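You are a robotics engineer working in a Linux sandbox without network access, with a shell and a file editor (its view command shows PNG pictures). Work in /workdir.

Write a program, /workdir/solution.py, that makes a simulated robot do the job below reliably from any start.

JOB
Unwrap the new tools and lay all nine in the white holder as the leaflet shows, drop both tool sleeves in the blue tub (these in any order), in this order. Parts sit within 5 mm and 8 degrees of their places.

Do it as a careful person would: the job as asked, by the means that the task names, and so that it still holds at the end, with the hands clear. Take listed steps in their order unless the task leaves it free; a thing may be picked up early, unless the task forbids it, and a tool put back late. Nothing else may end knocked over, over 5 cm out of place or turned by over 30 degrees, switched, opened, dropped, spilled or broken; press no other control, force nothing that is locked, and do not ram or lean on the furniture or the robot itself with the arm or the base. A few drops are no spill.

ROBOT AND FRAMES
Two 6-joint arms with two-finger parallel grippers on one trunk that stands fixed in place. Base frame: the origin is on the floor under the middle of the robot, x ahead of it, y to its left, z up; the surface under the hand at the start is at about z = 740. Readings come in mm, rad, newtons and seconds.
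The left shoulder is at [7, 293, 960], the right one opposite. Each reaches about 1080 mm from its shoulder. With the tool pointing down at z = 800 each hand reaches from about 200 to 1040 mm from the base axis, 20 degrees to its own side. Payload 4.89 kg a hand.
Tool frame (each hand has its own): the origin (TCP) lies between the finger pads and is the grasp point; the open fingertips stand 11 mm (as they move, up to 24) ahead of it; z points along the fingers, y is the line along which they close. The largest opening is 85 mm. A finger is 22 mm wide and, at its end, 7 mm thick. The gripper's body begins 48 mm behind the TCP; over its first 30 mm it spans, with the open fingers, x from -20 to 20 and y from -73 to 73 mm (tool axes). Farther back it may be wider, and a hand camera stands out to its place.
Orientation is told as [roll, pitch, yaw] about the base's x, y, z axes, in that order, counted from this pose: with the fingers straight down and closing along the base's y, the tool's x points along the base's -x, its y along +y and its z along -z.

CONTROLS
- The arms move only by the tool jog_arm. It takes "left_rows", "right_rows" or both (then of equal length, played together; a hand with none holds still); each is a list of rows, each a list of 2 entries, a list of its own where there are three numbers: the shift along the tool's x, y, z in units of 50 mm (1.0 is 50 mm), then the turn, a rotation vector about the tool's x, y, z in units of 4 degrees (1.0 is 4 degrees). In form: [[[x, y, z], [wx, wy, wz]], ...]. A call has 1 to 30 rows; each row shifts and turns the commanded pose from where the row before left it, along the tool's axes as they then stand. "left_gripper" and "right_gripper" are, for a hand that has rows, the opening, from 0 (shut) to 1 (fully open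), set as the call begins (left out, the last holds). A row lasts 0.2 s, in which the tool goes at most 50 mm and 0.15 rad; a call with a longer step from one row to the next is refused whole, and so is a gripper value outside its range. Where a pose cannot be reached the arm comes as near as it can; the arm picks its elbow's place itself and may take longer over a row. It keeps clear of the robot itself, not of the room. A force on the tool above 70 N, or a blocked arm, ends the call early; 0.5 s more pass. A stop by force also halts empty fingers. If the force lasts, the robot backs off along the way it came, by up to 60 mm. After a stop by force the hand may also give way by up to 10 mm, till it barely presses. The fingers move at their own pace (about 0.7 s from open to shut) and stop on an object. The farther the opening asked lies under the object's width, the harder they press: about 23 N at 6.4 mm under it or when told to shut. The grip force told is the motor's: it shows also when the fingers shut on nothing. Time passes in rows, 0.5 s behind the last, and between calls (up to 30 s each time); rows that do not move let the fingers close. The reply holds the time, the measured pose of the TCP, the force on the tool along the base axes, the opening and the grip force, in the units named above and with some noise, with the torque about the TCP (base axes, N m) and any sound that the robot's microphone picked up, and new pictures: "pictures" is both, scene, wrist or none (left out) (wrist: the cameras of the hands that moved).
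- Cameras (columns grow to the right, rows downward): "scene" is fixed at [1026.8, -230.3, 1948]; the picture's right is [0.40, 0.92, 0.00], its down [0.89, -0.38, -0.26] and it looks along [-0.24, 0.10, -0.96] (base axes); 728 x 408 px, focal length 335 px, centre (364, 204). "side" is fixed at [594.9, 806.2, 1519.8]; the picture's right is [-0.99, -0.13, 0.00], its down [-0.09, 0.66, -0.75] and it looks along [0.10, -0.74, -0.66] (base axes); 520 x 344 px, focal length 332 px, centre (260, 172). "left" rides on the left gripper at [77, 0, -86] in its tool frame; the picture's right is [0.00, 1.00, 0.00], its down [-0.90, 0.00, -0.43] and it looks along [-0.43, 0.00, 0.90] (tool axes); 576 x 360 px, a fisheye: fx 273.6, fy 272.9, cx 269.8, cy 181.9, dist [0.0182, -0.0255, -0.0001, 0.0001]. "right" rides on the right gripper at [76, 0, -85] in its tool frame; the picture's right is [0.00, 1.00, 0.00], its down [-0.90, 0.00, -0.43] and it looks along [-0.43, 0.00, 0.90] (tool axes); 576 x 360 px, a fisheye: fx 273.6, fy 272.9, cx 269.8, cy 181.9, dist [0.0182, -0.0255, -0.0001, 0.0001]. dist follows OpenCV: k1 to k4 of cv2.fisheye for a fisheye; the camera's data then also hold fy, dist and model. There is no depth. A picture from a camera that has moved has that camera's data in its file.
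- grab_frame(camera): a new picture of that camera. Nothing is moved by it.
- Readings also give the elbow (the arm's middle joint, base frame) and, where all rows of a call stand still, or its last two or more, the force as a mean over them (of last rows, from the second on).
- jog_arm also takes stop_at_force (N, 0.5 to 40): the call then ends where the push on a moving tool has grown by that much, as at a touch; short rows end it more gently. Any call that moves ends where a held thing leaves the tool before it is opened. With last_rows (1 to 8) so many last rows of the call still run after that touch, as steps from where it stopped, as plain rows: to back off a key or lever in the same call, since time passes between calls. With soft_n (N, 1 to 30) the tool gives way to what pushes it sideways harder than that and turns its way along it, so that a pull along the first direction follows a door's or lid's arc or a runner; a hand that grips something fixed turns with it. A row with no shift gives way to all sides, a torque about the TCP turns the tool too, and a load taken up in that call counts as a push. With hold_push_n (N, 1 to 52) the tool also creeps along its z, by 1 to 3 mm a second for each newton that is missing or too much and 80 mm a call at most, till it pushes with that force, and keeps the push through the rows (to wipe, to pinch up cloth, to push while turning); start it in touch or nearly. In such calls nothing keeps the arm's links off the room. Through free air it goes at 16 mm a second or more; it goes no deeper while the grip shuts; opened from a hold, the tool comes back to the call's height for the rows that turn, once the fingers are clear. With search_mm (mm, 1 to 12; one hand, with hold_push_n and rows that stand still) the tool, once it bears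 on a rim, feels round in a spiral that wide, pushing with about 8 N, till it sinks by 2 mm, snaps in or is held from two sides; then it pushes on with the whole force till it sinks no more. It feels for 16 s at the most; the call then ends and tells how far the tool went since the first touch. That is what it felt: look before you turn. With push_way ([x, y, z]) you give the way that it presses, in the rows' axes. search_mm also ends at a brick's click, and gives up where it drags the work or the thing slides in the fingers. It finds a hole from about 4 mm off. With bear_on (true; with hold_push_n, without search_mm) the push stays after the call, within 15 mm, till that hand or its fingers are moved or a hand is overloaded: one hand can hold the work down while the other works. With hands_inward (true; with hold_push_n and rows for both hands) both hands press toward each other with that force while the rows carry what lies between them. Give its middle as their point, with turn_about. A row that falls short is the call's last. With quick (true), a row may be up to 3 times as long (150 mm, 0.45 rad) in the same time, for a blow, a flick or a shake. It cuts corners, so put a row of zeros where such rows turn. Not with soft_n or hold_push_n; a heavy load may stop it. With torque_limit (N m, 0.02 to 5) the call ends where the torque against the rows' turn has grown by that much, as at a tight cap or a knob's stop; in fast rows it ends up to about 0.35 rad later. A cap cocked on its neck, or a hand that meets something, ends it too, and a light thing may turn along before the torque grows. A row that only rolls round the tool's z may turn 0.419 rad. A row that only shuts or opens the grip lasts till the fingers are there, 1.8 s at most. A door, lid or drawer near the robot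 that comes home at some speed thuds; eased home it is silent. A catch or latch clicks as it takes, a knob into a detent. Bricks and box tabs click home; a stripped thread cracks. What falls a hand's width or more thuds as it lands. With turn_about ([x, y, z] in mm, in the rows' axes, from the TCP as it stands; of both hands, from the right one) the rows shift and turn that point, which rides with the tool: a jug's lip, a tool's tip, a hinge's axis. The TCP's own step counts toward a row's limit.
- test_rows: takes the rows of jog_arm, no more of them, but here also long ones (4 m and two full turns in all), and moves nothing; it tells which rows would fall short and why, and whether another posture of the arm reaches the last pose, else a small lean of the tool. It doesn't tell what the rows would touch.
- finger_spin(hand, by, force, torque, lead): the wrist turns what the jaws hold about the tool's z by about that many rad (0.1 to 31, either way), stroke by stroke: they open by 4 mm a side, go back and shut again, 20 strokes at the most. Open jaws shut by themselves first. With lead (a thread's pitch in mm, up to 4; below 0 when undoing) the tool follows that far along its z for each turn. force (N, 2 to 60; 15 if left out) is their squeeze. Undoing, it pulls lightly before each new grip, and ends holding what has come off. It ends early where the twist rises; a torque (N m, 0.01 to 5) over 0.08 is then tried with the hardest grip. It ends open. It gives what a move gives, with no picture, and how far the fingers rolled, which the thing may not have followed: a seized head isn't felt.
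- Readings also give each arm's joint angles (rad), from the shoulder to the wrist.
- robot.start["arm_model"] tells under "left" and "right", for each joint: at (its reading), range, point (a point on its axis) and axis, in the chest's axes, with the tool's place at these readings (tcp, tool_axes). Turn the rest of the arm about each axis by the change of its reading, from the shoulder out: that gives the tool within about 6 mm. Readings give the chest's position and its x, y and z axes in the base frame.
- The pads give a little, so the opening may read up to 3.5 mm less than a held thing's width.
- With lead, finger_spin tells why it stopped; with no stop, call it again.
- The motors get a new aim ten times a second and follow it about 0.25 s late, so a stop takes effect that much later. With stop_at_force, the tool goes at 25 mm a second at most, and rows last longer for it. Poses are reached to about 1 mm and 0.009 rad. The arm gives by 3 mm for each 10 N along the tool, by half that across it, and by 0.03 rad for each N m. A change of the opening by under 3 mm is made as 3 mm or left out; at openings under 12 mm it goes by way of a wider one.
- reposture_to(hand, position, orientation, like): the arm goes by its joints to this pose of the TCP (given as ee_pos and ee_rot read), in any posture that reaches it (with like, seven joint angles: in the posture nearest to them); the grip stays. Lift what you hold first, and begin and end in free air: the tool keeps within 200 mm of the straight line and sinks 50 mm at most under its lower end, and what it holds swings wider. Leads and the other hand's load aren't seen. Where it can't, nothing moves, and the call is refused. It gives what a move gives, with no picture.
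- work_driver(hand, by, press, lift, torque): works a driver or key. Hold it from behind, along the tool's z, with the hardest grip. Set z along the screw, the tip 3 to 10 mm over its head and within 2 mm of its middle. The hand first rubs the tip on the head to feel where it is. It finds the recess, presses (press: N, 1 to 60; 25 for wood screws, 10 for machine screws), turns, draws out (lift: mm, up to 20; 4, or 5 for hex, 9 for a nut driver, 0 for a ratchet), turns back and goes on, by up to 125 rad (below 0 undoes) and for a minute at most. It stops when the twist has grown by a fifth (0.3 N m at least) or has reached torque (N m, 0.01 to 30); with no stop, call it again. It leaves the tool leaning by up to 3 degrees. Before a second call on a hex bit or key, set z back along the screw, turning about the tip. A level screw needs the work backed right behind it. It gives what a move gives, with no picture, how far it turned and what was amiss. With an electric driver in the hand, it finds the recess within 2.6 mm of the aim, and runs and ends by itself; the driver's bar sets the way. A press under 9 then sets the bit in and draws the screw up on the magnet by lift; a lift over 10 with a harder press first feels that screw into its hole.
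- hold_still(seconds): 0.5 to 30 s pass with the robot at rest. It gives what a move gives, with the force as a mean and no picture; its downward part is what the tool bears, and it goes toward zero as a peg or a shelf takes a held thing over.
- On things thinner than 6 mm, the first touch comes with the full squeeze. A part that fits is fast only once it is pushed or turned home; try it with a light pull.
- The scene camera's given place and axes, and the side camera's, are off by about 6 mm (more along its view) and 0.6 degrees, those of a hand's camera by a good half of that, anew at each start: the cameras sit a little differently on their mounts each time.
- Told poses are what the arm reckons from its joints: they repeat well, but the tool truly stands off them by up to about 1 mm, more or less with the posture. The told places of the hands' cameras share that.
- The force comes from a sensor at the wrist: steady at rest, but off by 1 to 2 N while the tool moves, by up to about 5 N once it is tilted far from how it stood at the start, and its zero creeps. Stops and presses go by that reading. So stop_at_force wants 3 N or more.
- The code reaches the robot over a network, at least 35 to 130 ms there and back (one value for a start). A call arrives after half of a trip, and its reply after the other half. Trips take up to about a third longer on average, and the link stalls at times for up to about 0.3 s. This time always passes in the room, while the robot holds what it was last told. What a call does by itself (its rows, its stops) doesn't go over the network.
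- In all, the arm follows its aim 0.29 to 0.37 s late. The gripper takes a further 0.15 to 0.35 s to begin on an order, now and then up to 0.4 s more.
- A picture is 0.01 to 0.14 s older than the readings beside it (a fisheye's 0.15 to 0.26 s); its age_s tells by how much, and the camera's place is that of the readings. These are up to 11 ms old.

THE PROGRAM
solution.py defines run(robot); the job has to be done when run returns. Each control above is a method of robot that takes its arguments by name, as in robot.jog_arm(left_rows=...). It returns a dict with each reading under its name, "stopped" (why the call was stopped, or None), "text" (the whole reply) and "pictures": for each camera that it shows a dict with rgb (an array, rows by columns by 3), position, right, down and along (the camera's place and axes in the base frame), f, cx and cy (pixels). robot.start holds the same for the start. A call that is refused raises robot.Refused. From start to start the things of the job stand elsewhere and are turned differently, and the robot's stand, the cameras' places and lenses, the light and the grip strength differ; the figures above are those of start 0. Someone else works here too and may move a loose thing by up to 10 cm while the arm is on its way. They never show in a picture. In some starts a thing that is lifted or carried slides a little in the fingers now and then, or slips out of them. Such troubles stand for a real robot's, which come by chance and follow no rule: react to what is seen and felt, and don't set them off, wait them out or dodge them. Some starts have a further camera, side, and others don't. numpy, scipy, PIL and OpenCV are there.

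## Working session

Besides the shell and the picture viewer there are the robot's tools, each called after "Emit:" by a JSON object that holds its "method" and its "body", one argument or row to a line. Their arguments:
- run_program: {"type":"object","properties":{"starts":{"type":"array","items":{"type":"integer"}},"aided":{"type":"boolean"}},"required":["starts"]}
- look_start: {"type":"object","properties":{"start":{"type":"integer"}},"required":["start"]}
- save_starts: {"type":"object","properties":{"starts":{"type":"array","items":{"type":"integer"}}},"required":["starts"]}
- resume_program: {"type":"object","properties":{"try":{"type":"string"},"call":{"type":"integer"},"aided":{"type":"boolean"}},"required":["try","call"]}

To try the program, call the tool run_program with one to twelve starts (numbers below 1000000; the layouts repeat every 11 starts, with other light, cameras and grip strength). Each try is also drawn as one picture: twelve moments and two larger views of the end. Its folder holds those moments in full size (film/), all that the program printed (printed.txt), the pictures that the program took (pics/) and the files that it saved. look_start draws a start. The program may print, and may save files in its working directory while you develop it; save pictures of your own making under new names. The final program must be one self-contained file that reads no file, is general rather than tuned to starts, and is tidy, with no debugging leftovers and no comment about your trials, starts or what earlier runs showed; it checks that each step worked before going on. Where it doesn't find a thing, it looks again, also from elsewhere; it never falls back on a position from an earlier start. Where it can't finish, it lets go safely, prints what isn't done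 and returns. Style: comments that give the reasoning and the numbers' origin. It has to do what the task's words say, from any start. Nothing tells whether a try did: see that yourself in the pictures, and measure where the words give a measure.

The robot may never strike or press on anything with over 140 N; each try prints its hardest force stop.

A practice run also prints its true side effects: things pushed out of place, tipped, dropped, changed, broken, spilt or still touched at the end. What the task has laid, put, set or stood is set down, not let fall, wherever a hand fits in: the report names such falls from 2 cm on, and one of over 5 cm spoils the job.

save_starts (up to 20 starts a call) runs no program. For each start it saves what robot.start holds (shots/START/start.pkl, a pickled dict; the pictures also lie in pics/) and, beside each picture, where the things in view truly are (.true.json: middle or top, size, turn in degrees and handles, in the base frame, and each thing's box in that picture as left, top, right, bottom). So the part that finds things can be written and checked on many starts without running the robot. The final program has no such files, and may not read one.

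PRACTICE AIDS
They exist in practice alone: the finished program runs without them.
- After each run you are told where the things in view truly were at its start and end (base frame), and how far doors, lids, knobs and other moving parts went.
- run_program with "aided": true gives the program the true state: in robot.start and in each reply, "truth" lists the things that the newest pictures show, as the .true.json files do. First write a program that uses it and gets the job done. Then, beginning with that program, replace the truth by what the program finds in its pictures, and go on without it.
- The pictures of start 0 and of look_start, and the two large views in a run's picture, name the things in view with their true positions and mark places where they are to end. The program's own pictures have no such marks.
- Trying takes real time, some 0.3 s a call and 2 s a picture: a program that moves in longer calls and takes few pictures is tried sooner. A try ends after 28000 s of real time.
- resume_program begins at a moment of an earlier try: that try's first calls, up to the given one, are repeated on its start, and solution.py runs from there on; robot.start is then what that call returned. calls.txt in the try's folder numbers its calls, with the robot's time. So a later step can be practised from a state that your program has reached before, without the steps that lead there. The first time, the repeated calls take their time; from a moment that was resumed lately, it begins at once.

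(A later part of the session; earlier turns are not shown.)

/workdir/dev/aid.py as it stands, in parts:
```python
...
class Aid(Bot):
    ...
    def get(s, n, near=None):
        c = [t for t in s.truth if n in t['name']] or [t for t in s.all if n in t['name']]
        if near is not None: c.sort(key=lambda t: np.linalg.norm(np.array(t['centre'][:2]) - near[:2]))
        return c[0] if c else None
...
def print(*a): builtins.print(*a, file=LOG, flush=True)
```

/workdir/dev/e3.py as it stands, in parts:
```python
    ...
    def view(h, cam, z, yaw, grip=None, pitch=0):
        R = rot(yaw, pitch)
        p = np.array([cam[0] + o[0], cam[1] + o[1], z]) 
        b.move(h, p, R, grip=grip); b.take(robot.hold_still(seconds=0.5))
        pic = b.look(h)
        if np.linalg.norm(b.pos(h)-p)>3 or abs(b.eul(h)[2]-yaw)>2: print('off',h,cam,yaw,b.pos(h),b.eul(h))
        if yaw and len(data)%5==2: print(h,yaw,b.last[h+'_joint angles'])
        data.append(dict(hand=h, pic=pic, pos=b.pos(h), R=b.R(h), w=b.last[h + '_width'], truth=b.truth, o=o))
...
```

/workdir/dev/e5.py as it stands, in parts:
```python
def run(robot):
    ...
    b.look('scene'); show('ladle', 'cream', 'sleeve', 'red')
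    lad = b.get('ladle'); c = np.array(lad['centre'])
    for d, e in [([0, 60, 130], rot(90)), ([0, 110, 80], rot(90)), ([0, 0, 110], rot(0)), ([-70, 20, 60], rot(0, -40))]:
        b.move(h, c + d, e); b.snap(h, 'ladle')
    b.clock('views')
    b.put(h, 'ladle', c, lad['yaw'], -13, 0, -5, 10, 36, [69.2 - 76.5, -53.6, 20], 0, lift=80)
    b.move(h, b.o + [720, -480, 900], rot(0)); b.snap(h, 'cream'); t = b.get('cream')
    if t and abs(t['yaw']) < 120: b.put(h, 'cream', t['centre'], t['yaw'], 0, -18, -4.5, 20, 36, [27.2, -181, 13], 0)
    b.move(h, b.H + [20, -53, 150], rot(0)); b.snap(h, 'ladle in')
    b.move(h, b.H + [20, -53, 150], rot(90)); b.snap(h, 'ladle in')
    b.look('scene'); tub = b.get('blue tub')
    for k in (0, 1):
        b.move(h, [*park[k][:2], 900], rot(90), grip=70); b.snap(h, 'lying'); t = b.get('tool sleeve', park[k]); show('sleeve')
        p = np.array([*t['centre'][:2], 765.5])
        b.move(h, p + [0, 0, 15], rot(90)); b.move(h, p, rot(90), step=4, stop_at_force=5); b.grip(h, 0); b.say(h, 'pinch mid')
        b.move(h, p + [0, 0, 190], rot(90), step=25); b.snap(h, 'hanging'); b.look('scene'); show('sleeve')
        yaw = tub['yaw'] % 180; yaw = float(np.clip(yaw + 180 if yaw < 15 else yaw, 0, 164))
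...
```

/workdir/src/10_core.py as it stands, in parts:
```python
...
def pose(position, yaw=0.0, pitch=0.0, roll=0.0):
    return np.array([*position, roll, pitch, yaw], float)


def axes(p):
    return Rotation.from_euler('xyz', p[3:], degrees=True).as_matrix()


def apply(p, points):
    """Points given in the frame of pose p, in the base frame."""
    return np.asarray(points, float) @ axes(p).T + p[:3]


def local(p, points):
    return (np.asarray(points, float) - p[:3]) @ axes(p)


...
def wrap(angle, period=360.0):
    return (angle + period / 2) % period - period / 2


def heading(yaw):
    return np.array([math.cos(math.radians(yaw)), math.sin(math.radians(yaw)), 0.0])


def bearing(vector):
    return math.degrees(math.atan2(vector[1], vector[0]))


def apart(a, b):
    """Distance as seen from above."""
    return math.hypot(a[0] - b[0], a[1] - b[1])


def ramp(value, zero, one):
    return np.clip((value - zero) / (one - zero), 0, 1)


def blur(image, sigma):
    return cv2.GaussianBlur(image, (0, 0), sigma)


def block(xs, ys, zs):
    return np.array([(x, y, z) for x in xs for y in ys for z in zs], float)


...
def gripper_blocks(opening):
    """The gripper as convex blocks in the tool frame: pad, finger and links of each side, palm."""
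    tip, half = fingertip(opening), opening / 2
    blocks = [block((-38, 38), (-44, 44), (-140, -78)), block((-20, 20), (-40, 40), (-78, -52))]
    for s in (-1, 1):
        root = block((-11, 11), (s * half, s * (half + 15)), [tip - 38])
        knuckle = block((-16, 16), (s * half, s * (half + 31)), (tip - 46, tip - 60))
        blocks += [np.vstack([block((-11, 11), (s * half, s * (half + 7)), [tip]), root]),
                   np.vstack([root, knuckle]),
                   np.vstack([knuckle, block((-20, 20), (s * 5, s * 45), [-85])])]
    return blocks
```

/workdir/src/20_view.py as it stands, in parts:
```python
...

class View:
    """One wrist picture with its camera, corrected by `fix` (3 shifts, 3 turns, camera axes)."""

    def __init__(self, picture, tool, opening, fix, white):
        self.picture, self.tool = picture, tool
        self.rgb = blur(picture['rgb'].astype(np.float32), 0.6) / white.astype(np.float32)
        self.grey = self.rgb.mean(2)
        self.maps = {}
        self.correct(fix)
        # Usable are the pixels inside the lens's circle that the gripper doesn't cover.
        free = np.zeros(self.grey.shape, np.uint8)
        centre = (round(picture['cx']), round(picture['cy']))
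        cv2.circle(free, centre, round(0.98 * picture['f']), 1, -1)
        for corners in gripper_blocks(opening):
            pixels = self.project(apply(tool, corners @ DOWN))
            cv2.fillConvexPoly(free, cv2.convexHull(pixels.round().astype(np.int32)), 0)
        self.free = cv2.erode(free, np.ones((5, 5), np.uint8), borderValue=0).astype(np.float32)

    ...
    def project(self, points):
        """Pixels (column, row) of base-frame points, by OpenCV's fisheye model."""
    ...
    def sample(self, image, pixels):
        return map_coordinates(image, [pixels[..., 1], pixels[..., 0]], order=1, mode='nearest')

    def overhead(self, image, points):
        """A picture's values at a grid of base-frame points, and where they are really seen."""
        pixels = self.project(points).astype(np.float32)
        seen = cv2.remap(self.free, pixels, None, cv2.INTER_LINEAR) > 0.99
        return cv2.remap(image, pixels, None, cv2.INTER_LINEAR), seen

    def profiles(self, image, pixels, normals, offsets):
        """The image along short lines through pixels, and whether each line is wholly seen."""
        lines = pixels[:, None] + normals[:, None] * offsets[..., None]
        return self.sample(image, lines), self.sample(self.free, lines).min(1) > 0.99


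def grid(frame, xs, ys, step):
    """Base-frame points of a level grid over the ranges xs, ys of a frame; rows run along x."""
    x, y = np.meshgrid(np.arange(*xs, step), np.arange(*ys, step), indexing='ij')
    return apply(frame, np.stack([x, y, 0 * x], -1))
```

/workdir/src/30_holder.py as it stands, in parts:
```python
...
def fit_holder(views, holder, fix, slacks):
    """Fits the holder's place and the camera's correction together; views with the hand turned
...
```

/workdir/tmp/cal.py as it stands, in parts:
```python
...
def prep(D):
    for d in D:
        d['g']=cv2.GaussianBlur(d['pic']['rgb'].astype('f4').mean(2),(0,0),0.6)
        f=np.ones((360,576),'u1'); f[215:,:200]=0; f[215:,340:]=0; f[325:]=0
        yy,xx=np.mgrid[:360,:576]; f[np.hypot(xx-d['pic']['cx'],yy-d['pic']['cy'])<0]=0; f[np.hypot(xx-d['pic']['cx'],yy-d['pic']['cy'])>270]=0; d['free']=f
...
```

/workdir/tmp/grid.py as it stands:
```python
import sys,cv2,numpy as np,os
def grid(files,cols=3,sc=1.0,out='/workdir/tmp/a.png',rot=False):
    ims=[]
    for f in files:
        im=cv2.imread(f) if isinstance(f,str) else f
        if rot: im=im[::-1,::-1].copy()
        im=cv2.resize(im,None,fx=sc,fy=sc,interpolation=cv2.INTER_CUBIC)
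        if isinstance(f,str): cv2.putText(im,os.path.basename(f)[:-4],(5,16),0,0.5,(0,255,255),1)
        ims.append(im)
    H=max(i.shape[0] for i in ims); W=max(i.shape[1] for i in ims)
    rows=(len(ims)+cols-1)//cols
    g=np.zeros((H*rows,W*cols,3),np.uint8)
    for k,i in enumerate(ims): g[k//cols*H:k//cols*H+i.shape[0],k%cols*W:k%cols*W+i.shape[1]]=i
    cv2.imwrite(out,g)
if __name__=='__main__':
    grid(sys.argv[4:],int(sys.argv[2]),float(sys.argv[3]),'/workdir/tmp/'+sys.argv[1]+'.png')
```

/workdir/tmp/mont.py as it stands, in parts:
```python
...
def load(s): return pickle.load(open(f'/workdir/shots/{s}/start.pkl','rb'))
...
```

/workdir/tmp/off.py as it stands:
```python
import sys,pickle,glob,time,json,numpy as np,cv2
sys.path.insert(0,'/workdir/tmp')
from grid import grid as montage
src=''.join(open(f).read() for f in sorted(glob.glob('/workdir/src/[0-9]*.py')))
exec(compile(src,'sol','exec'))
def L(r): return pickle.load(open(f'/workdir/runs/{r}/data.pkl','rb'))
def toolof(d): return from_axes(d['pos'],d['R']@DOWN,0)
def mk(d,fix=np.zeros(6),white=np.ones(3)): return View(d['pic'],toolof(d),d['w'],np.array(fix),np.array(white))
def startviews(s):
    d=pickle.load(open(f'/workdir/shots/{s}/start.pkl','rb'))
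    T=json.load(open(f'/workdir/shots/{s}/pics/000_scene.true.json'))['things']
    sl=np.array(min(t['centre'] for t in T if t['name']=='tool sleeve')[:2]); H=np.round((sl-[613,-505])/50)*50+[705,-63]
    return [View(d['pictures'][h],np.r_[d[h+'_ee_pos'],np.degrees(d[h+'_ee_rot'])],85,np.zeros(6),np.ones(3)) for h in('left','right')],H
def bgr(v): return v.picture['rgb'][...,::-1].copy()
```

View /workdir/tmp/a.png

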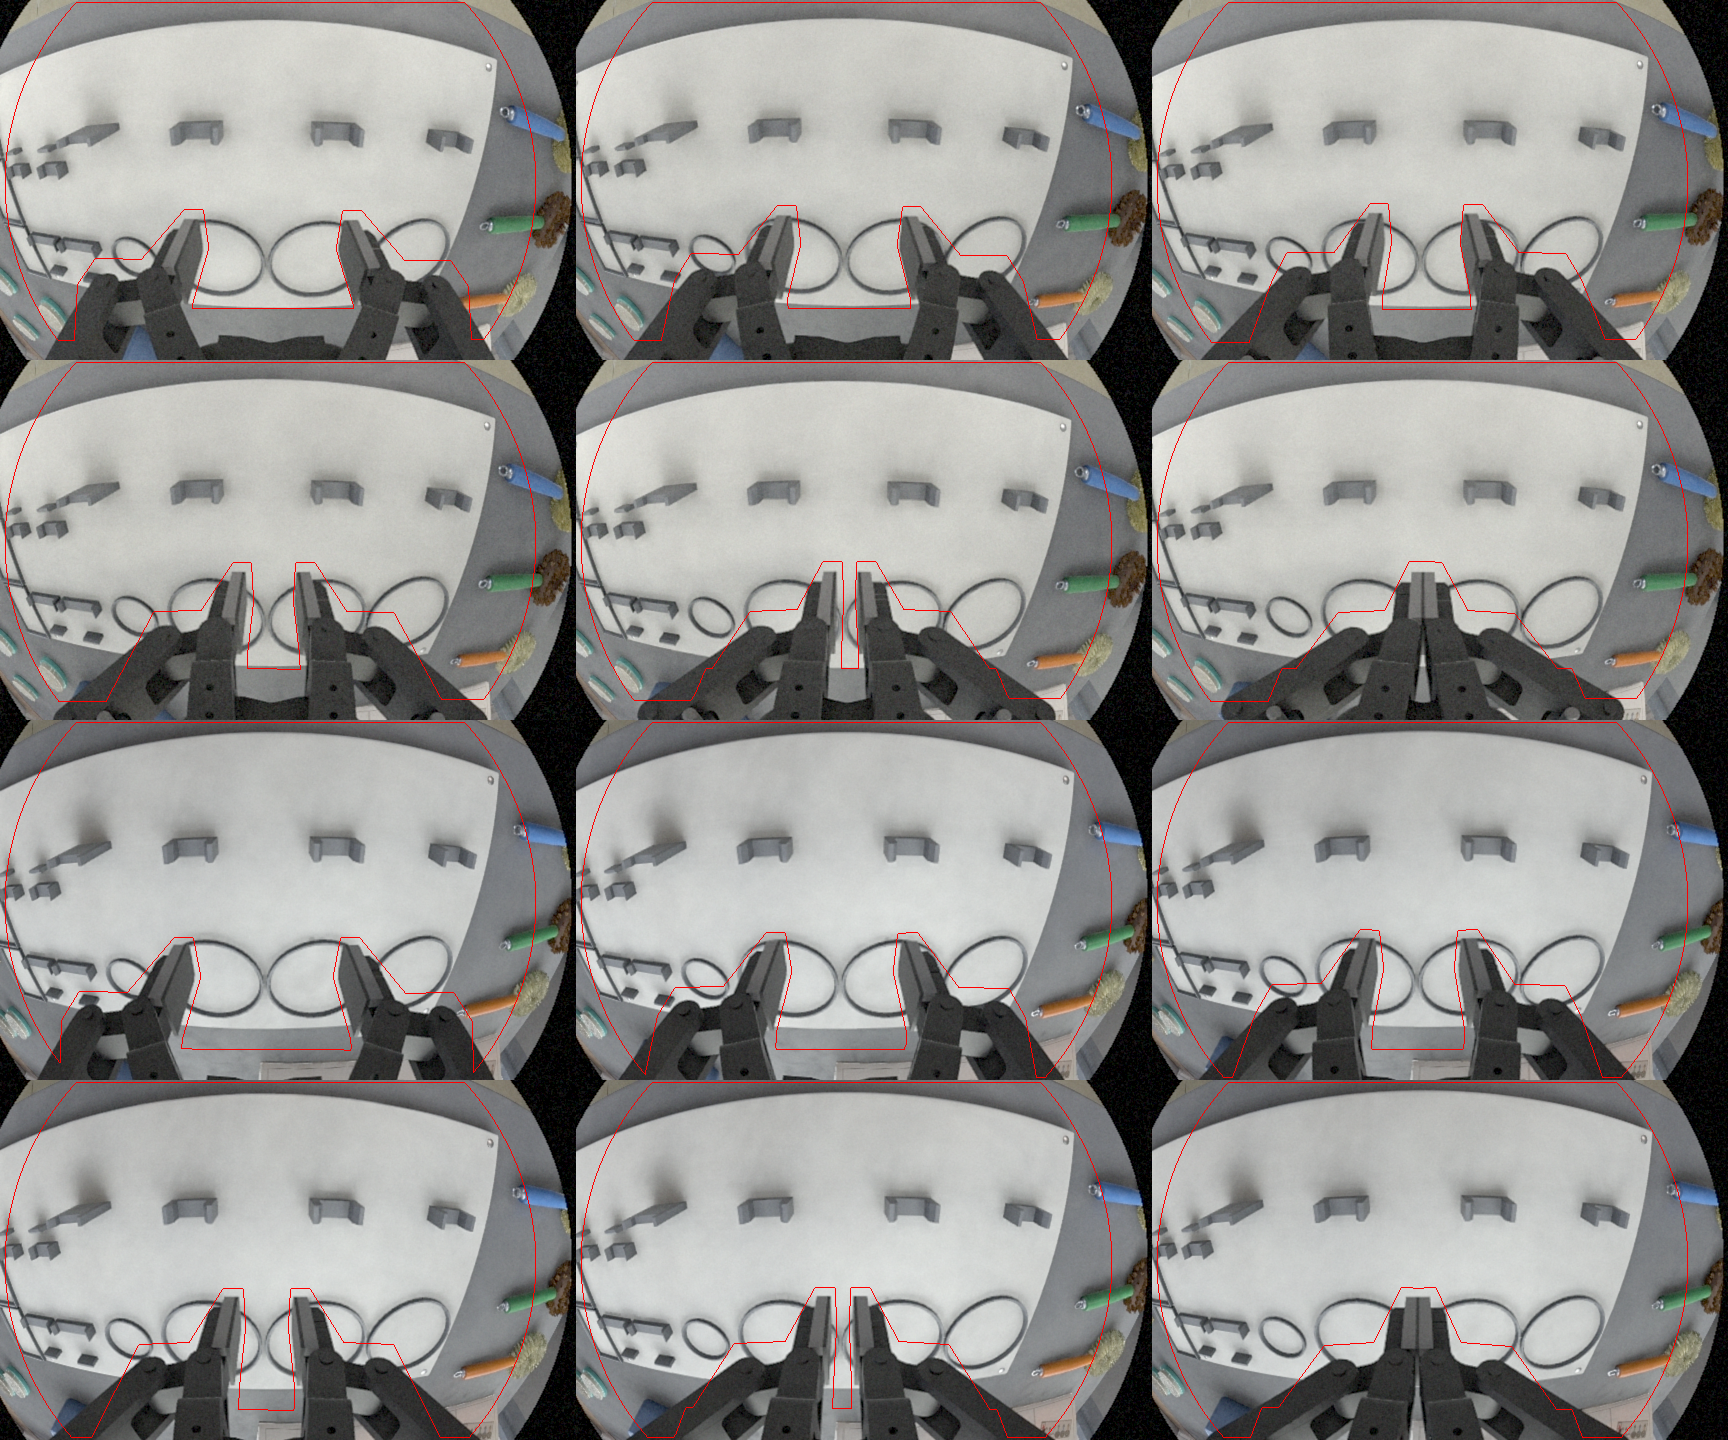

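```bash
cd /workdir && python3 - <<'E'
s=open('src/10_core.py').read()
s=s.replace("blocks = [block((-38, 38), (-44, 44), (-140, -78)), block((-20, 20), (-40, 40), (-78, -52))]","blocks = [block((-20, 20), (-40, 40), (-100, -60))]")
s=s.replace("block((-16, 16), (s * half, s * (half + 31)), (tip - 46, tip - 60))","block((-12, 12), (s * half, s * (half + 31)), (tip - 46, tip - 60))")
s=s.replace("block((-20, 20), (s * 5, s * 45), [-85])","block((-20, 20), (s * 5, s * 60), [-85])")
open('src/10_core.py','w').write(s)
s=open('src/20_view.py').read()
s=s.replace("round(0.98 * picture['f'])","round(1.03 * picture['f'])")
open('src/20_view.py','w').write(s)
s=open('src/30_holder.py').read()
s+='''

def plate_colour(views, holder):
    """The camera's colour cast, from the bare strip down the middle of the white plate."""
    strip = grid(holder, (-40, 11), (-80, 260), 10.0)
    colours = [rgb[seen] for rgb, seen in (view.overhead(view.rgb, strip) for view in views)]
    colours = np.vstack(colours) + 1
    return np.median(colours / colours.mean(1, keepdims=True), 0)
'''
open('src/30_holder.py','w').write(s)
E
cd tmp && cat > prep.py <<'E'
from off import *
out={}
for r in ['006_start0','006_start5','006_start8','007_start1','007_start3','007_start8']+[f'008_start{s}' for s in (0,1,3,6,7,9)]:
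    D=L(r); o=D[0]['o']; H=pose((705+o[0],-63.5+o[1],750))
    for h in ('left','right'):
        S=[d for d in D if d['hand']==h and apart(d['pos'],H)<480 and 'tub' not in str(d.get('tag'))][:36]
        if not S: continue
        V=[mk(d) for d in S]; hp,fix,n=fit_holder(V,H,np.zeros(6),[8,5,3,2]); w=plate_colour(V,hp)
        out[r,h]=(hp,fix,w); print(r,h,(hp-H)[[0,1,5]].round(1),fix.round(1),n,w.round(2))
pickle.dump(out,open('prep.pkl','wb'))
E
python3 prep.py && cat >> off.py <<'E'
import os
np.set_printoptions(suppress=True,linewidth=200)
CAL=pickle.load(open('/workdir/tmp/prep.pkl','rb'))
RUNS=sorted({k[0] for k in CAL})
def views(r,pred=lambda d:True):
    for i,d in enumerate(L(r)):
        d['i']=i; d['run']=r; d.setdefault('tag','')
        if pred(d):
            hp,fix,w=CAL[r,d['hand']]; d['H']=hp; yield d,mk(d,fix,w)
KEY={'orange':'orange','blue':'blue-h','green':'green-h','ladle':'ladle','red':'red b','cream':'cream','veg':'teal','tub':'blue tub'}
def truths(d,k):
    out=[]
    for t in d['truth']:
        if KEY[k] in t['name']: out.append(pose(t['centre'],t['yaw'],-t['tilt']))
    return out
E
python3 - <<'E'
from off import *
PTS={'orange':[(-70,0,0),(-30,0,0),(0,4,0)],'blue':[(-70,0,0),(-30,0,0),(0,4,0)],'green':[(-70,0,0),(-30,0,0),(0,4,0)],'red':[(-45,0,6),(15,0,6)],'cream':[(-45,0,6),(15,0,6)],'veg':[(0,0,12)],'tub':[(0,0,-30),(80,20,-30)]}
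S={}
def add(k,v,P,rad=1):
    px=v.project(P)
    for p in px:
        if v.sample(v.free,p[None])[0]>0.99: 
            x,y=p.round().astype(int); S.setdefault(k,[]).append(v.rgb[y-rad:y+rad+1,x-rad:x+rad+1].mean((0,1)))
for r in RUNS:
    for d,v in views(r):
        for k,pts in PTS.items():
            for p in truths(d,k):
                if np.linalg.norm(p[:3]-v.origin)<(300 if k!='tub' else 500):
                    add(k,v,apply(p,pts),3 if k=='veg' else 1)
                    if k in('red','cream'): add('yellow',v,apply(p,[(60,0,5)]))
                    if k in('orange','blue','green'): add('head'+k,v,apply(p,[(62,25,10),(62,-25,10)]),3)
                    if k=='veg':
                        q=local(p,v.origin); a=math.atan2(q[1]/24,q[0]/38)
                        if np.hypot(*q[:2])>80: add('teal',v,apply(p,[(38*math.cos(a),24*math.sin(a),-6)]),0)
        add('table',v,apply(d['H'],[(-160,y,-10) for y in (-500,-300,0,300)]+[(170,0,-10)]))
        add('plate',v,apply(d['H'],[(-110,y,0) for y in (-150,0,80)]))
        add('wood',v,apply(d['H'],[(-160,y,-10) for y in (-650,-750)]+[(50,-700,-10)]))
        add('floor',v,apply(d['H'],[(-230,y,-10) for y in (-550,-400,400)]))
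for k,c in S.items():
    c=np.array(c); m=c.mean(1)+8; a=(c[:,0]-c[:,1])/m*0.866; b=((c[:,0]+c[:,1])/2-c[:,2])/m
    hue=np.degrees(np.arctan2(b,a)); hue=np.median(hue)+wrap(hue-np.median(hue)); sat=np.hypot(a,b)
    P=lambda x,n=0:np.percentile(x,[5,25,50,75,95]).round(n)
    print(f'{k:11s}',len(c),'hue',P(hue),'sat',P(sat,2),'m',P(m))
E
```

```text
006_start0 left [-0.6  0.5 -0.1] [ 0.7  1.1 -3.   0.3 -0.   0.4] 1151 [1.01 1.01 0.98]
006_start0 right [ 1.3 -0.8 -0.1] [ -0.3  -0.1 -10.4   0.1  -0.   -0.3] 1865 [1.01 1.02 0.97]
006_start5 left [ 0.7 -0.   0. ] [ 1.5  3.1 -2.8 -0.1  0.5 -0.1] 1117 [1.02 1.   0.98]
006_start5 right [-0.8 -0.  -0.1] [ 1.6 -2.  -0.7 -0.5  0.2 -0. ] 1773 [0.99 1.01 1.  ]
006_start8 left [-1.  -0.  -0.1] [ 0.4 -2.  -1.4 -0.4  0.1  0.1] 1143 [1.04 1.02 0.94]
006_start8 right [ 1.3 -0.1 -0.2] [ 2.4  1.2 -2.4  0.2 -0.   0.2] 1796 [1.01 1.03 0.96]
007_start1 left [ 3.8 -0.2 -0.1] [-0.8  2.6  0.8  0.5 -0.1 -0. ] 371 [0.93 1.01 1.06]
007_start1 right [-0.6 -1.6  0.1] [ 0.1  1.5 -3.5  0.3 -0.1  0.1] 538 [0.89 1.02 1.08]
007_start3 left [ 0.4  0.4 -0.1] [ 2.3  4.9 -4.5 -0.1  0.   0.2] 412 [0.99 1.   1.01]
007_start3 right [-0.6  0.4  0.1] [ 3.9  3.5  3.3  0.2 -0.3 -0.2] 522 [0.97 1.01 1.02]
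007_start8 left [ 7.9 -4.3 -0. ] [-3.8  6.4  1.8 -0.2  0.1  0.1] 386 [1.05 1.02 0.93]
007_start8 right [ 1.4 -0.3 -0.1] [ 2.4  1.4 -2.6  0.1 -0.1  0.1] 680 [1.01 1.03 0.96]
008_start0 right [ 1.1 -0.7 -0. ] [  0.   -0.2 -10.8   0.1  -0.1  -0.4] 911 [1.01 1.02 0.97]
008_start1 right [-0.6 -0.5 -0. ] [ 0.9  0.8 -3.4  0.2 -0.3  0.2] 896 [0.89 1.02 1.09]
008_start3 right [-0.6  0.8 -0. ] [ 4.5  3.   3.3  0.1 -0.4 -0.2] 945 [0.96 1.01 1.03]
008_start6 right [-0.4 -1.5 -0.1] [ 0.7  1.3 -7.5  0.3  0.1  0.6] 866 [0.96 1.   1.04]
008_start7 right [ 1.2 -0.8 -0.2] [ 1.2  1.6 -1.9 -0.1 -0.5  0.1] 894 [0.99 1.02 0.99]
008_start9 right [1.9 0.1 0. ] [-2.5  2.  -3.6  0.1  0.  -0.1] 733 [0.96 1.01 1.03]
table       464 hue [-112. -104.  -99.  -92.  -73.] sat [0.03 0.04 0.05 0.07 0.09] m [ 58.  79.  91.  98. 111.]
plate       424 hue [-81.  14.  57.  74. 155.] sat [0.   0.01 0.01 0.01 0.03] m [131. 151. 169. 183. 203.]
tub         203 hue [-112. -110. -109. -108.  -53.] sat [0.03 0.4  0.48 0.55 0.58] m [ 50.  64.  80. 121. 215.]
blue        130 hue [-111. -111. -109. -109. -107.] sat [0.58 0.73 0.82 0.89 0.98] m [ 39.  66.  80.  90. 104.]
floor       203 hue [-23.  74.  77.  80. 243.] sat [0.02 0.11 0.19 0.22 0.25] m [ 31.  60. 101. 115. 130.]
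orange      128 hue [50. 51. 52. 53. 53.] sat [0.84 1.01 1.11 1.19 1.25] m [ 44.  75.  85.  95. 108.]
headorange  50 hue [83. 85. 85. 87. 89.] sat [0.27 0.3  0.32 0.33 0.35] m [ 65.  83.  93. 106. 122.]
headblue    45 hue [80. 81. 82. 82. 84.] sat [0.5  0.52 0.54 0.57 0.6 ] m [46. 57. 72. 78. 86.]
green       223 hue [156. 163. 165. 168. 172.] sat [0.37 0.51 0.59 0.67 0.75] m [33. 48. 61. 72. 87.]
headgreen   104 hue [50. 51. 53. 54. 56.] sat [0.38 0.42 0.47 0.55 0.67] m [24. 30. 35. 41. 51.]
cream       258 hue [-62.  67.  70.  72.  76.] sat [0.01 0.14 0.18 0.2  0.23] m [134. 165. 183. 199. 225.]
yellow      213 hue [23. 78. 78. 78. 80.] sat [0.03 0.48 0.5  0.52 0.54] m [122. 142. 156. 168. 183.]
wood        198 hue [50. 53. 54. 55. 56.] sat [0.26 0.32 0.34 0.37 0.39] m [ 49.  65.  90. 101. 119.]
red         216 hue [25. 30. 32. 33. 34.] sat [0.44 0.66 0.89 1.09 1.21] m [ 67.  88. 103. 121. 144.]
veg         139 hue [65. 68. 71. 73. 87.] sat [0.04 0.07 0.09 0.1  0.11] m [ 88. 100. 114. 130. 148.]
teal        98 hue [-158. -154. -150. -146. -140.] sat [0.14 0.29 0.42 0.52 0.6 ] m [35. 40. 47. 53. 65.]
```

```bash
cd /workdir/tmp && python3 - <<'E'
from off import *
def face(v,p,ax,val,a,b,res=0.25):
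    A,B=np.meshgrid(np.arange(a[1],a[0],-res),np.arange(b[0],b[1],res),indexing='ij'); V=A*0+val
    P=np.stack({2:[B,A,V],1:[B,V,A]}[ax],-1); px=v.project(apply(p,P)).astype('f4'); im=cv2.remap(bgr(v),px,None,cv2.INTER_CUBIC)
    im=(255*(im/255.)**0.7).astype('u1')
    for t in range(-100,111,10):
        r=int(round((a[1]-t)/res)); c=int(round((t-b[0])/res))
        if 0<=r<im.shape[0]: im[r,::6]=(0,0,255); cv2.putText(im,str(t),(2,r-2),0,0.4,(0,255,255),1)
        if 0<=c<im.shape[1]: im[::6,c]=(0,0,255); cv2.putText(im,str(t),(c+2,12),0,0.4,(0,255,255),1)
    return im
ims=[]
for r in ('008_start6','008_start3'):
    S=list(views(r,lambda d:d['tag'] in('ladle','ladle in')))
    for j,(d,v) in enumerate(S):
        p=truths(d,'ladle')
        if not p: continue
        p=p[0]; print(r,j,p,local(p,v.origin).round())
        if j in(1,5): ims.append(face(v,p,2,15,(-35,35),(-115,115)))
        if j==3: ims.append(face(v,p,1,0,(-35,35),(-115,115)))
        if j==4: ims.append(face(v,p,2,5,(-35,35),(-115,115)))
for r,tag,k,z in (('007_start8','near cream','cream',6),('007_start8','near red b','red',6),('007_start3','near orange','orange',0),('007_start8','near teal','veg',12)):
    d,v=next(views(r,lambda d:d['tag']==tag)); p=min(truths(d,k),key=lambda p:apart(p,d['pos'])); print(k,local(p,v.origin).round()); ims.append(face(v,p,2,z,(-35,35),(-115,115)))
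montage(ims,2,1)
E
```

```text
008_start6 0 [ 664. -510.  746.    0.  -13.   92.] [ 30.   2. 222.]
008_start6 1 [ 664. -510.  746.    0.  -13.   92.] [ 69.  -0. 163.]
008_start6 2 [ 664. -510.  746.    0.  -13.   92.] [ 48.  80. 196.]
008_start6 3 [ 664. -510.  746.    0.  -13.   92.] [ 44. 191.  73.]
008_start6 4 [ 747. -116.  771.    0.    0.    0.] [-51.  -0. 223.]
008_start6 5 [ 747. -116.  771.    0.    0.    0.] [ 27. -79. 223.]
008_start3 0 [ 661. -303.  746.    0.  -13.   91.] [ 37.   6. 211.]
008_start3 1 [ 661. -303.  746.    0.  -13.   91.] [ 74.   5. 152.]
008_start3 2 [ 661. -303.  746.    0.  -13.   91.] [ 50.  75. 188.]
008_start3 3 [ 661. -303.  746.    0.  -13.   91.] [ 45. 181.  70.]
008_start3 4 [748.  84. 770.   0.   0.   0.] [-47.   5. 214.]
008_start3 5 [748.  84. 770.   0.   0.   0.] [ 22. -72. 215.]
cream [-95.   4. 149.]
red [-93.   3. 150.]
orange [-65.   1. 150.]
veg [ 76.  -4. 148.]
```

View /workdir/tmp/a.png

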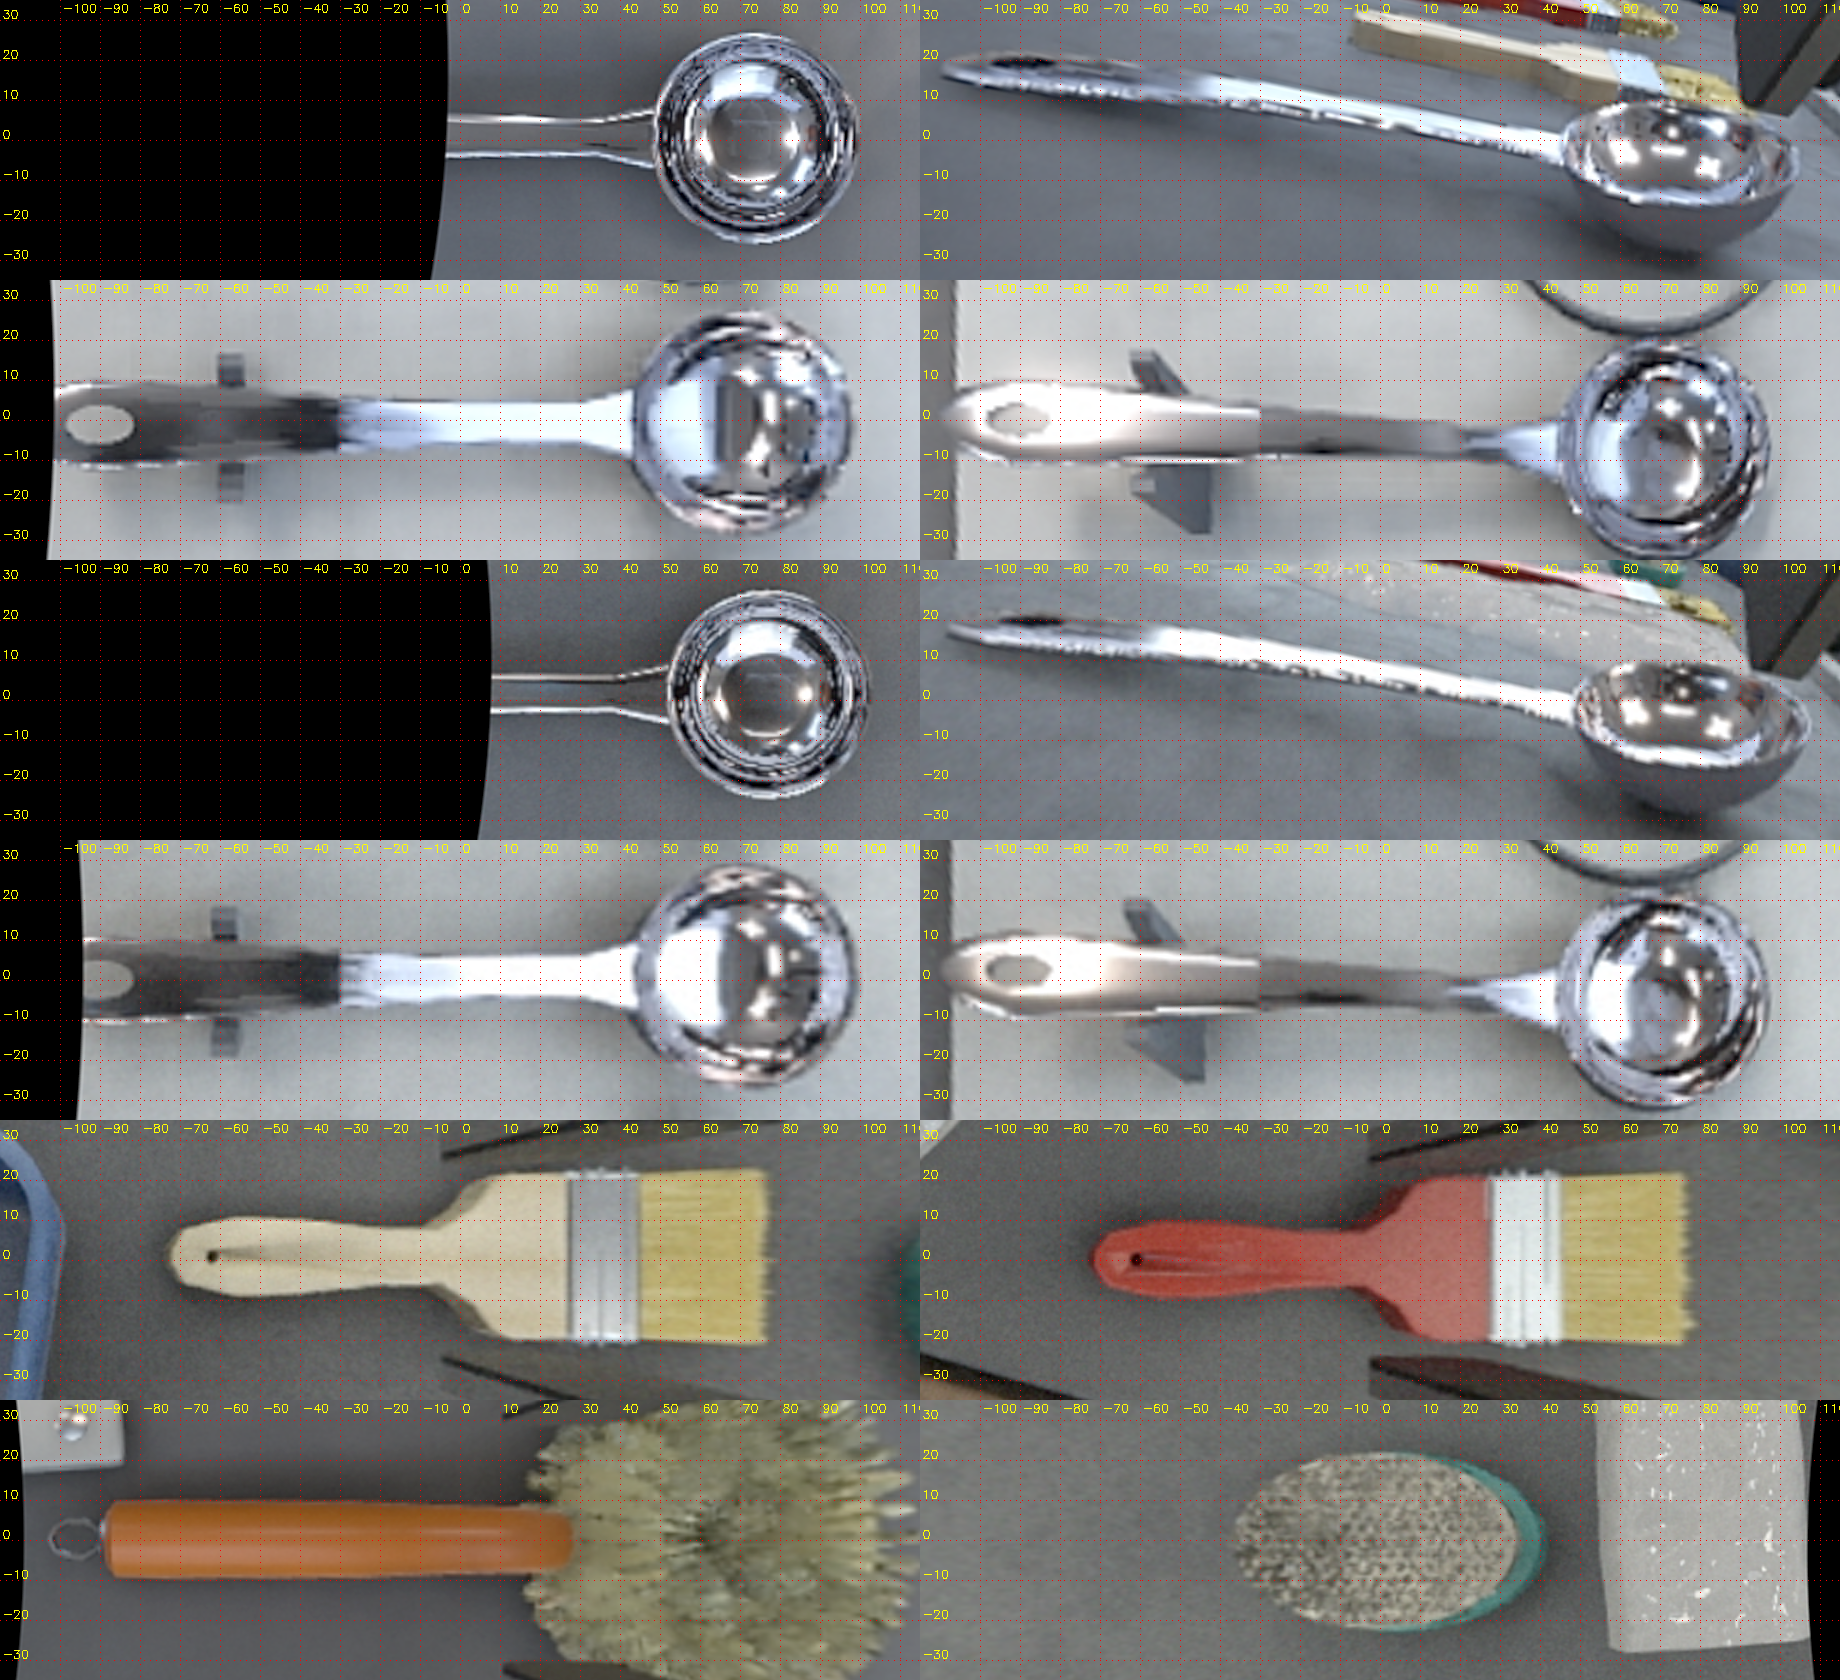

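```bash
cd /workdir && python3 - <<'E'
s=open('src/20_view.py').read()
s=s.replace('''class View:''','''# Hue and saturation of the coloured things once the holder's plate is taken as white, and how far
# the hue may stray: about half of the way to the next colour in the room.
COLOURS = {'red': (32, 0.8, 11), 'orange': (52, 1.1, 12), 'cream': (71, 0.17, 9),
           'yellow': (78, 0.5, 14), 'bristle': (70, 0.3, 30), 'green': (165, 0.58, 22),
           'teal': (-150, 0.36, 20), 'blue': (-109, 0.8, 20), 'tub': (-109, 0.42, 18)}


class View:''')
s=s.replace('''    def overhead(self''','''    def strength(self, name):
        """How much each pixel looks like a colour or material, from 0 to 1."""
        if name not in self.maps:
            if name in COLOURS:
                self.maps[name] = self.colour(*COLOURS[name])
            else:
                self.maps[name] = getattr(self, name)()
        return self.maps[name]

    def colour(self, hue, saturation, tolerance):
        red, green, blue = np.moveaxis(self.rgb / (self.grey + 8)[..., None], -1, 0)
        a, b = 0.866 * (red - green), (red + green) / 2 - blue
        c, s, _ = heading(hue)
        along, across = a * c + b * s, abs(b * c - a * s)
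        allowed = 0.03 + np.maximum(along, 0) * math.tan(math.radians(tolerance))
        match = ramp(along / saturation, 0.2, 0.8) * ramp(across / allowed, 1.3, 0.7)
        return match.astype(np.float32)

    def slopes(self):
        level = np.log(self.grey + 15)
        return (cv2.Sobel(level, cv2.CV_32F, 1, 0) / 8, cv2.Sobel(level, cv2.CV_32F, 0, 1) / 8)

    def steel(self):
        """Polished steel has no colour of its own, but is bordered and crossed by hard edges."""
        return ramp(np.hypot(*self.slopes()), 0.03, 0.09)

    def scrub(self):
        """A vegetable brush: a teal base, or bristle tips that are speckled in every direction
        (unlike the holder's walls, which change in one direction only)."""
        x, y = self.slopes()
        xx, xy, yy = blur(x * x, 2), blur(x * y, 2), blur(y * y, 2)
        weakest = np.sqrt(np.maximum((xx + yy) / 2 - np.hypot((xx - yy) / 2, xy), 0))
        return np.maximum(ramp(weakest, 0.008, 0.024), self.strength('teal'))

    def overhead(self''')
open('src/20_view.py','w').write(s)
E
cat > src/40_parts.py <<'E'


# ----------------------------------------------------------------------------------------------
# The parts. A part's frame lies in the middle of its box, with x from the handle to the head.
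# Shapes were measured in close pictures; each is a list of (look, corners of a convex piece).
# ----------------------------------------------------------------------------------------------

def oval(x, z, length, width, count=24):
    angle = np.linspace(0, 2 * math.pi, count, endpoint=False)
    return np.stack([x + length * np.cos(angle), width * np.sin(angle), z + 0 * angle], 1)


def loft(look, sections):
    return [(look, np.vstack(pair)) for pair in zip(sections, sections[1:])]


def flat(look, thickness, sections):
    """A flat bar through sections given as (x, half width, height of the middle)."""
    return loft(look, [block([x], (-y, y), (z - thickness / 2, z + thickness / 2))
                       for x, y, z in sections])


def pot_brush(colour):
    handle = [oval(0, x, radius, radius, 16)[:, ::-1] for x, radius in
              ((-88, 9.3), (-60, 9.3), (-30, 9.2), (0, 8.3), (20, 7.4), (25, 5))]
    head = np.vstack([oval(62.5, -12, 34, 34), oval(62.5, 0, 40, 40), oval(62.5, 12, 34, 34)])
    return loft(colour, handle) + [('bristle', head)]


def basting_brush(colour):
    handle = ((-72.5, 3), (-69, 6.5), (-62, 8.8), (-52, 9.5), (-35, 8.2), (-20, 6.8), (-10, 6.8),
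              (-4, 10), (2, 17), (9, 20.6), (26, 21))
    return (flat(colour, 11, [(x, y, 0) for x, y in handle])
            + flat(None, 12, ((26, 21.5, 0), (44, 21.5, 0)))
            + flat('yellow', 9, ((44, 21, 0), (74, 21, 0))))


def ladle():
    handle = ((-108.5, 3, 17.5), (-103, 7.8, 17.5), (-90, 10, 17), (-60, 8.5, 14.5),
              (-30, 6.4, 10.5), (0, 5, 6), (30, 4.5, 0.5), (49, 7.8, -3))
    bowl = [oval(75.5, z, radius, radius) for z, radius in ((-2, 28.3), (-11, 23), (-19, 10))]
    return flat('steel', 3, handle) + [('steel', np.vstack(bowl))]


def vegetable_brush():
    return [('scrub', np.vstack([oval(0, -11, 38.5, 24), oval(0, -1, 38.5, 24),
                                 oval(0, 12, 36, 22)]))]


def tub_shape():
    def rim(z, length, width):
        return np.vstack([oval(0, z, 14, 14, 12) + corner
                          for corner in block((14 - length, length - 14),
                                              (14 - width, width - 14), [0])])
    # Cut into short pieces, since a fisheye bends long edges.
    cuts = np.linspace(-121, 121, 7)
    outer = np.vstack([rim(37.5, 135, 70), rim(-37.5, 131, 66)])
    ends = [outer[outer[:, 0] * side > 0] for side in (-1, 1)]
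    middle = [np.vstack([block([x], (-70, 70), [37.5]), block([x], (-66, 66), [-37.5])])
              for x in cuts]
    return loft('tub', [ends[0], *middle, ends[1]])


@dataclass
class Kind:
    shape: list
    size: tuple       # length, width, height
    rest: tuple       # height of its middle over the table, and its pitch, as it lies there
    period: int       # the turn after which it looks the same
    grip: tuple = ()  # where the fingertips end (x, z)
    width: float = 0  # what the fingers read there
    opening: float = 0


KINDS = {
    **{c: Kind(pot_brush(c), (205, 80, 33), (14, -4), 360, (0, -11), 18, 42)
       for c in ('orange', 'blue', 'green')},
    **{c: Kind(basting_brush(c), (147, 43, 12), (6, 0), 360, (-18, -4.5), 19.7, 36)
       for c in ('red', 'cream')},
    'ladle': Kind(ladle(), (212, 56, 40), (6, -13), 360, (-6, -3.5), 11, 34),
    'vegetable': Kind(vegetable_brush(), (77, 48, 24), (12, 0), 180, (0, -3.5), 46.4, 62),
    'tub': Kind(tub_shape(), (270, 140, 75), (37.5, 0), 180),
}


def search(views, kind, area, step=2.0):
    """Rough poses of a kind of part, best first, as (score, pose). `area` is a grid at the height
    of the part's middle. A pose scores by its look inside the outline and not just outside."""
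    looks = list(dict.fromkeys(look for look, _ in kind.shape if look))
    scenes = []
    for look in looks:
        total, count = 0, 0
        for view in views:
            values, seen = view.overhead(view.strength(look), area)
            total, count = total + values * seen, count + seen
        scenes.append((total / np.maximum(count, 1)).astype(np.float32))
    half = math.ceil((math.hypot(*kind.size[:2]) / 2 + 12) / step)
    frame_yaw = bearing(area[1, 0] - area[0, 0])
    disc = cv2.getStructuringElement(cv2.MORPH_ELLIPSE, (3, 3))
    yaws = np.arange(0, kind.period, 5)
    scores = []
    for yaw in yaws:
        turned = pose((0, 0, 0), yaw - frame_yaw, kind.rest[1])
        matches = []
        for look, scene in zip(looks, scenes):
            inside = np.zeros((2 * half + 1,) * 2, np.uint8)
            for corners in (corners for own, corners in kind.shape if own == look):
                cells = (apply(turned, corners)[:, 1::-1] / step + half) * 16
                cv2.fillConvexPoly(inside, cv2.convexHull(cells.astype(np.int32)), 1, shift=4)
            around = cv2.dilate(inside, disc, iterations=5) - cv2.dilate(inside, disc, iterations=2)
            kernel = (inside / inside.sum() - around / around.sum()).astype(np.float32)
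            matches.append(np.maximum(cv2.filter2D(scene, -1, kernel, borderType=0), 0))
        scores.append(matches[0] * (0.6 + 0.4 * matches[-1] if len(looks) > 1 else 1))
    best, turn = np.max(scores, 0), np.argmax(scores, 0)
    found = []
    while len(found) < 8 and best.max() > 0.25:
        row, column = np.unravel_index(best.argmax(), best.shape)
        found.append((float(best.max()),
                      pose(area[row, column], yaws[turn[row, column]], kind.rest[1])))
        cv2.circle(best, (int(column), int(row)), round(0.8 * kind.size[1] / step), 0, -1)
    return found


def outline(view, kind, at):
    """Points every 4 pixels along a part's outline in a view: where they lie on the part, their
    outward directions in the picture and the look inside them."""
    hulls, cover = [], np.zeros(view.grey.shape, np.uint8)
    for look, corners in kind.shape:
        pixels = view.project(apply(at, corners)).astype(np.float32)
        order = cv2.convexHull(pixels, returnPoints=False)[:, 0]
        hulls.append((look, corners[order], pixels[order]))
        cv2.fillConvexPoly(cover, (pixels[order] * 16).astype(np.int32), 1, shift=4)
    points, normals, looks = [], [], []
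    for look, corners, pixels in hulls:
        sides = np.roll(pixels, -1, 0) - pixels
        lengths = np.linalg.norm(sides, axis=1) + 1e-6
        ends = np.cumsum(lengths)
        marks = np.arange(1, ends[-1], 4.0)
        i = np.searchsorted(ends, marks)
        share = (1 - (ends[i] - marks) / lengths[i])[:, None]
        outward = (sides[:, ::-1] * [1, -1] / lengths[:, None])[i]
        beyond = pixels[i] + share * sides[i] + 2.5 * outward
        keep = (view.sample(cover.astype(np.float32), beyond) < 0.5) & (look is not None)
        points.append((corners[i] + share * (np.roll(corners, -1, 0) - corners)[i])[keep])
        normals.append(outward[keep])
        looks += [look] * keep.sum()
    return np.vstack(points), np.vstack(normals), np.array(looks)


def measure_outline(view, kind, at, slack):
    """Looks for the part's edge within `slack` mm of each outline point. Returns the points, the
    pixels and directions of the edges found, and how many points were in sight at all."""
    points, normals, looks = outline(view, kind, at)
    pixels = view.project(apply(at, points))
    reach = max(2.0, slack * view.picture['f'] / np.linalg.norm(at[:3] - view.origin))
    offsets = np.arange(-reach - 3, reach + 3.1, 0.5)
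    shift, found, in_sight = np.zeros(len(points)), np.zeros(len(points), bool), 0
    step = np.r_[-np.ones(5), 0, np.ones(5)] / 5
    for look in set(looks) - {'bristle'}:  # a pot brush's head is too ragged to measure
        i = np.flatnonzero(looks == look)
        values, seen = view.profiles(view.strength(look), pixels[i], normals[i], offsets[None])
        fall = np.array([np.convolve(row, step, 'valid') for row in values])
        where = offsets[5:-5]
        best = (fall * (1 - 0.3 * abs(where) / reach)).argmax(1).clip(1, len(where) - 2)
        before, peak, after = (fall[np.arange(len(i)), best + k] for k in (-1, 0, 1))
        curve = np.minimum(before - 2 * peak + after, -1e-3)
        shift[i] = where[best] + 0.25 * np.clip((before - after) / curve, -2, 2)
        found[i] = seen & (peak > 0.25)
        in_sight += seen.sum()
    return points[found], (pixels + normals * shift[:, None])[found], normals[found], in_sight


def fit(views, kind, guess, spread, slack):
    """Fits a part's outline to the views. `spread` tells how far it may be off the guess: along,
    across, up, in roll, pitch and yaw. Returns the pose, the share of the outline in sight that
    agrees within 1.5 pixels, and the number of agreeing points."""
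    level = axes(pose((0, 0, 0), guess[5]))
    state, spread = np.zeros(6), np.array(spread, float)

    def unpack(state):
        change = state * spread
        return guess + np.r_[level @ change[:3], change[3:]]

    for limit in (slack, slack, slack / 2, min(slack, 2.5), min(slack, 2.0)):
        found = [measure_outline(view, kind, unpack(state), limit) for view in views]

        def misses(state):
            at = unpack(state)
            return np.concatenate([((view.project(apply(at, points)) - pixels) * normals).sum(1)
                                   for view, (points, pixels, normals, _) in zip(views, found)]
                                  + [state] * 4)

        loss = 'soft_l1' if limit > 2.5 else 'cauchy'
        state = least_squares(misses, state, loss=loss, f_scale=1.0, max_nfev=10).x
    agree = int((abs(misses(state)[:-24]) < 1.5).sum())
    return unpack(state), agree / max(1, sum(f[3] for f in found)), agree
E
cd tmp && sed -i "s/'veg':'teal'/'vegetable':'teal'/" off.py && cat >> off.py <<'E'
def draw(v,kind,at,im=None,col=(0,255,0)):
    im=bgr(v) if im is None else im
    P,N,lk=outline(v,kind,at)
    for x,y in v.project(apply(at,P)).round().astype(int):
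        if 0<=x<im.shape[1] and 0<=y<im.shape[0]: im[y,x]=col
    return im
def mapim(v,name): return cv2.cvtColor((v.strength(name)*(0.4+0.6*v.free)*255).astype('u1'),cv2.COLOR_GRAY2BGR)
E
python3 - <<'E'
from off import *
ims=[]
for r,tag,k,m in [('007_start1','over teal','vegetable','scrub'),('007_start8','above teal','vegetable','scrub'),('007_start3','placed teal','vegetable','scrub'),('008_start0','unwrapped','vegetable','scrub'),
   ('008_start0','over ladle','ladle','steel'),('008_start6','above ladle','ladle','steel'),('007_start8','above cream','cream','cream'),('008_start3','unwrapped','cream','cream'),('007_start1','above orange','orange','orange'),('008_start7','over tub','tub','tub')]:
    d,v=next(views(r,lambda d:d['tag']==tag)); im=bgr(v)
    for p in truths(d,k): draw(v,KINDS[k],p,im)
    ims+=[im,mapim(v,m)]
montage(ims,4,0.85)
E
```

```text
(no output)
```

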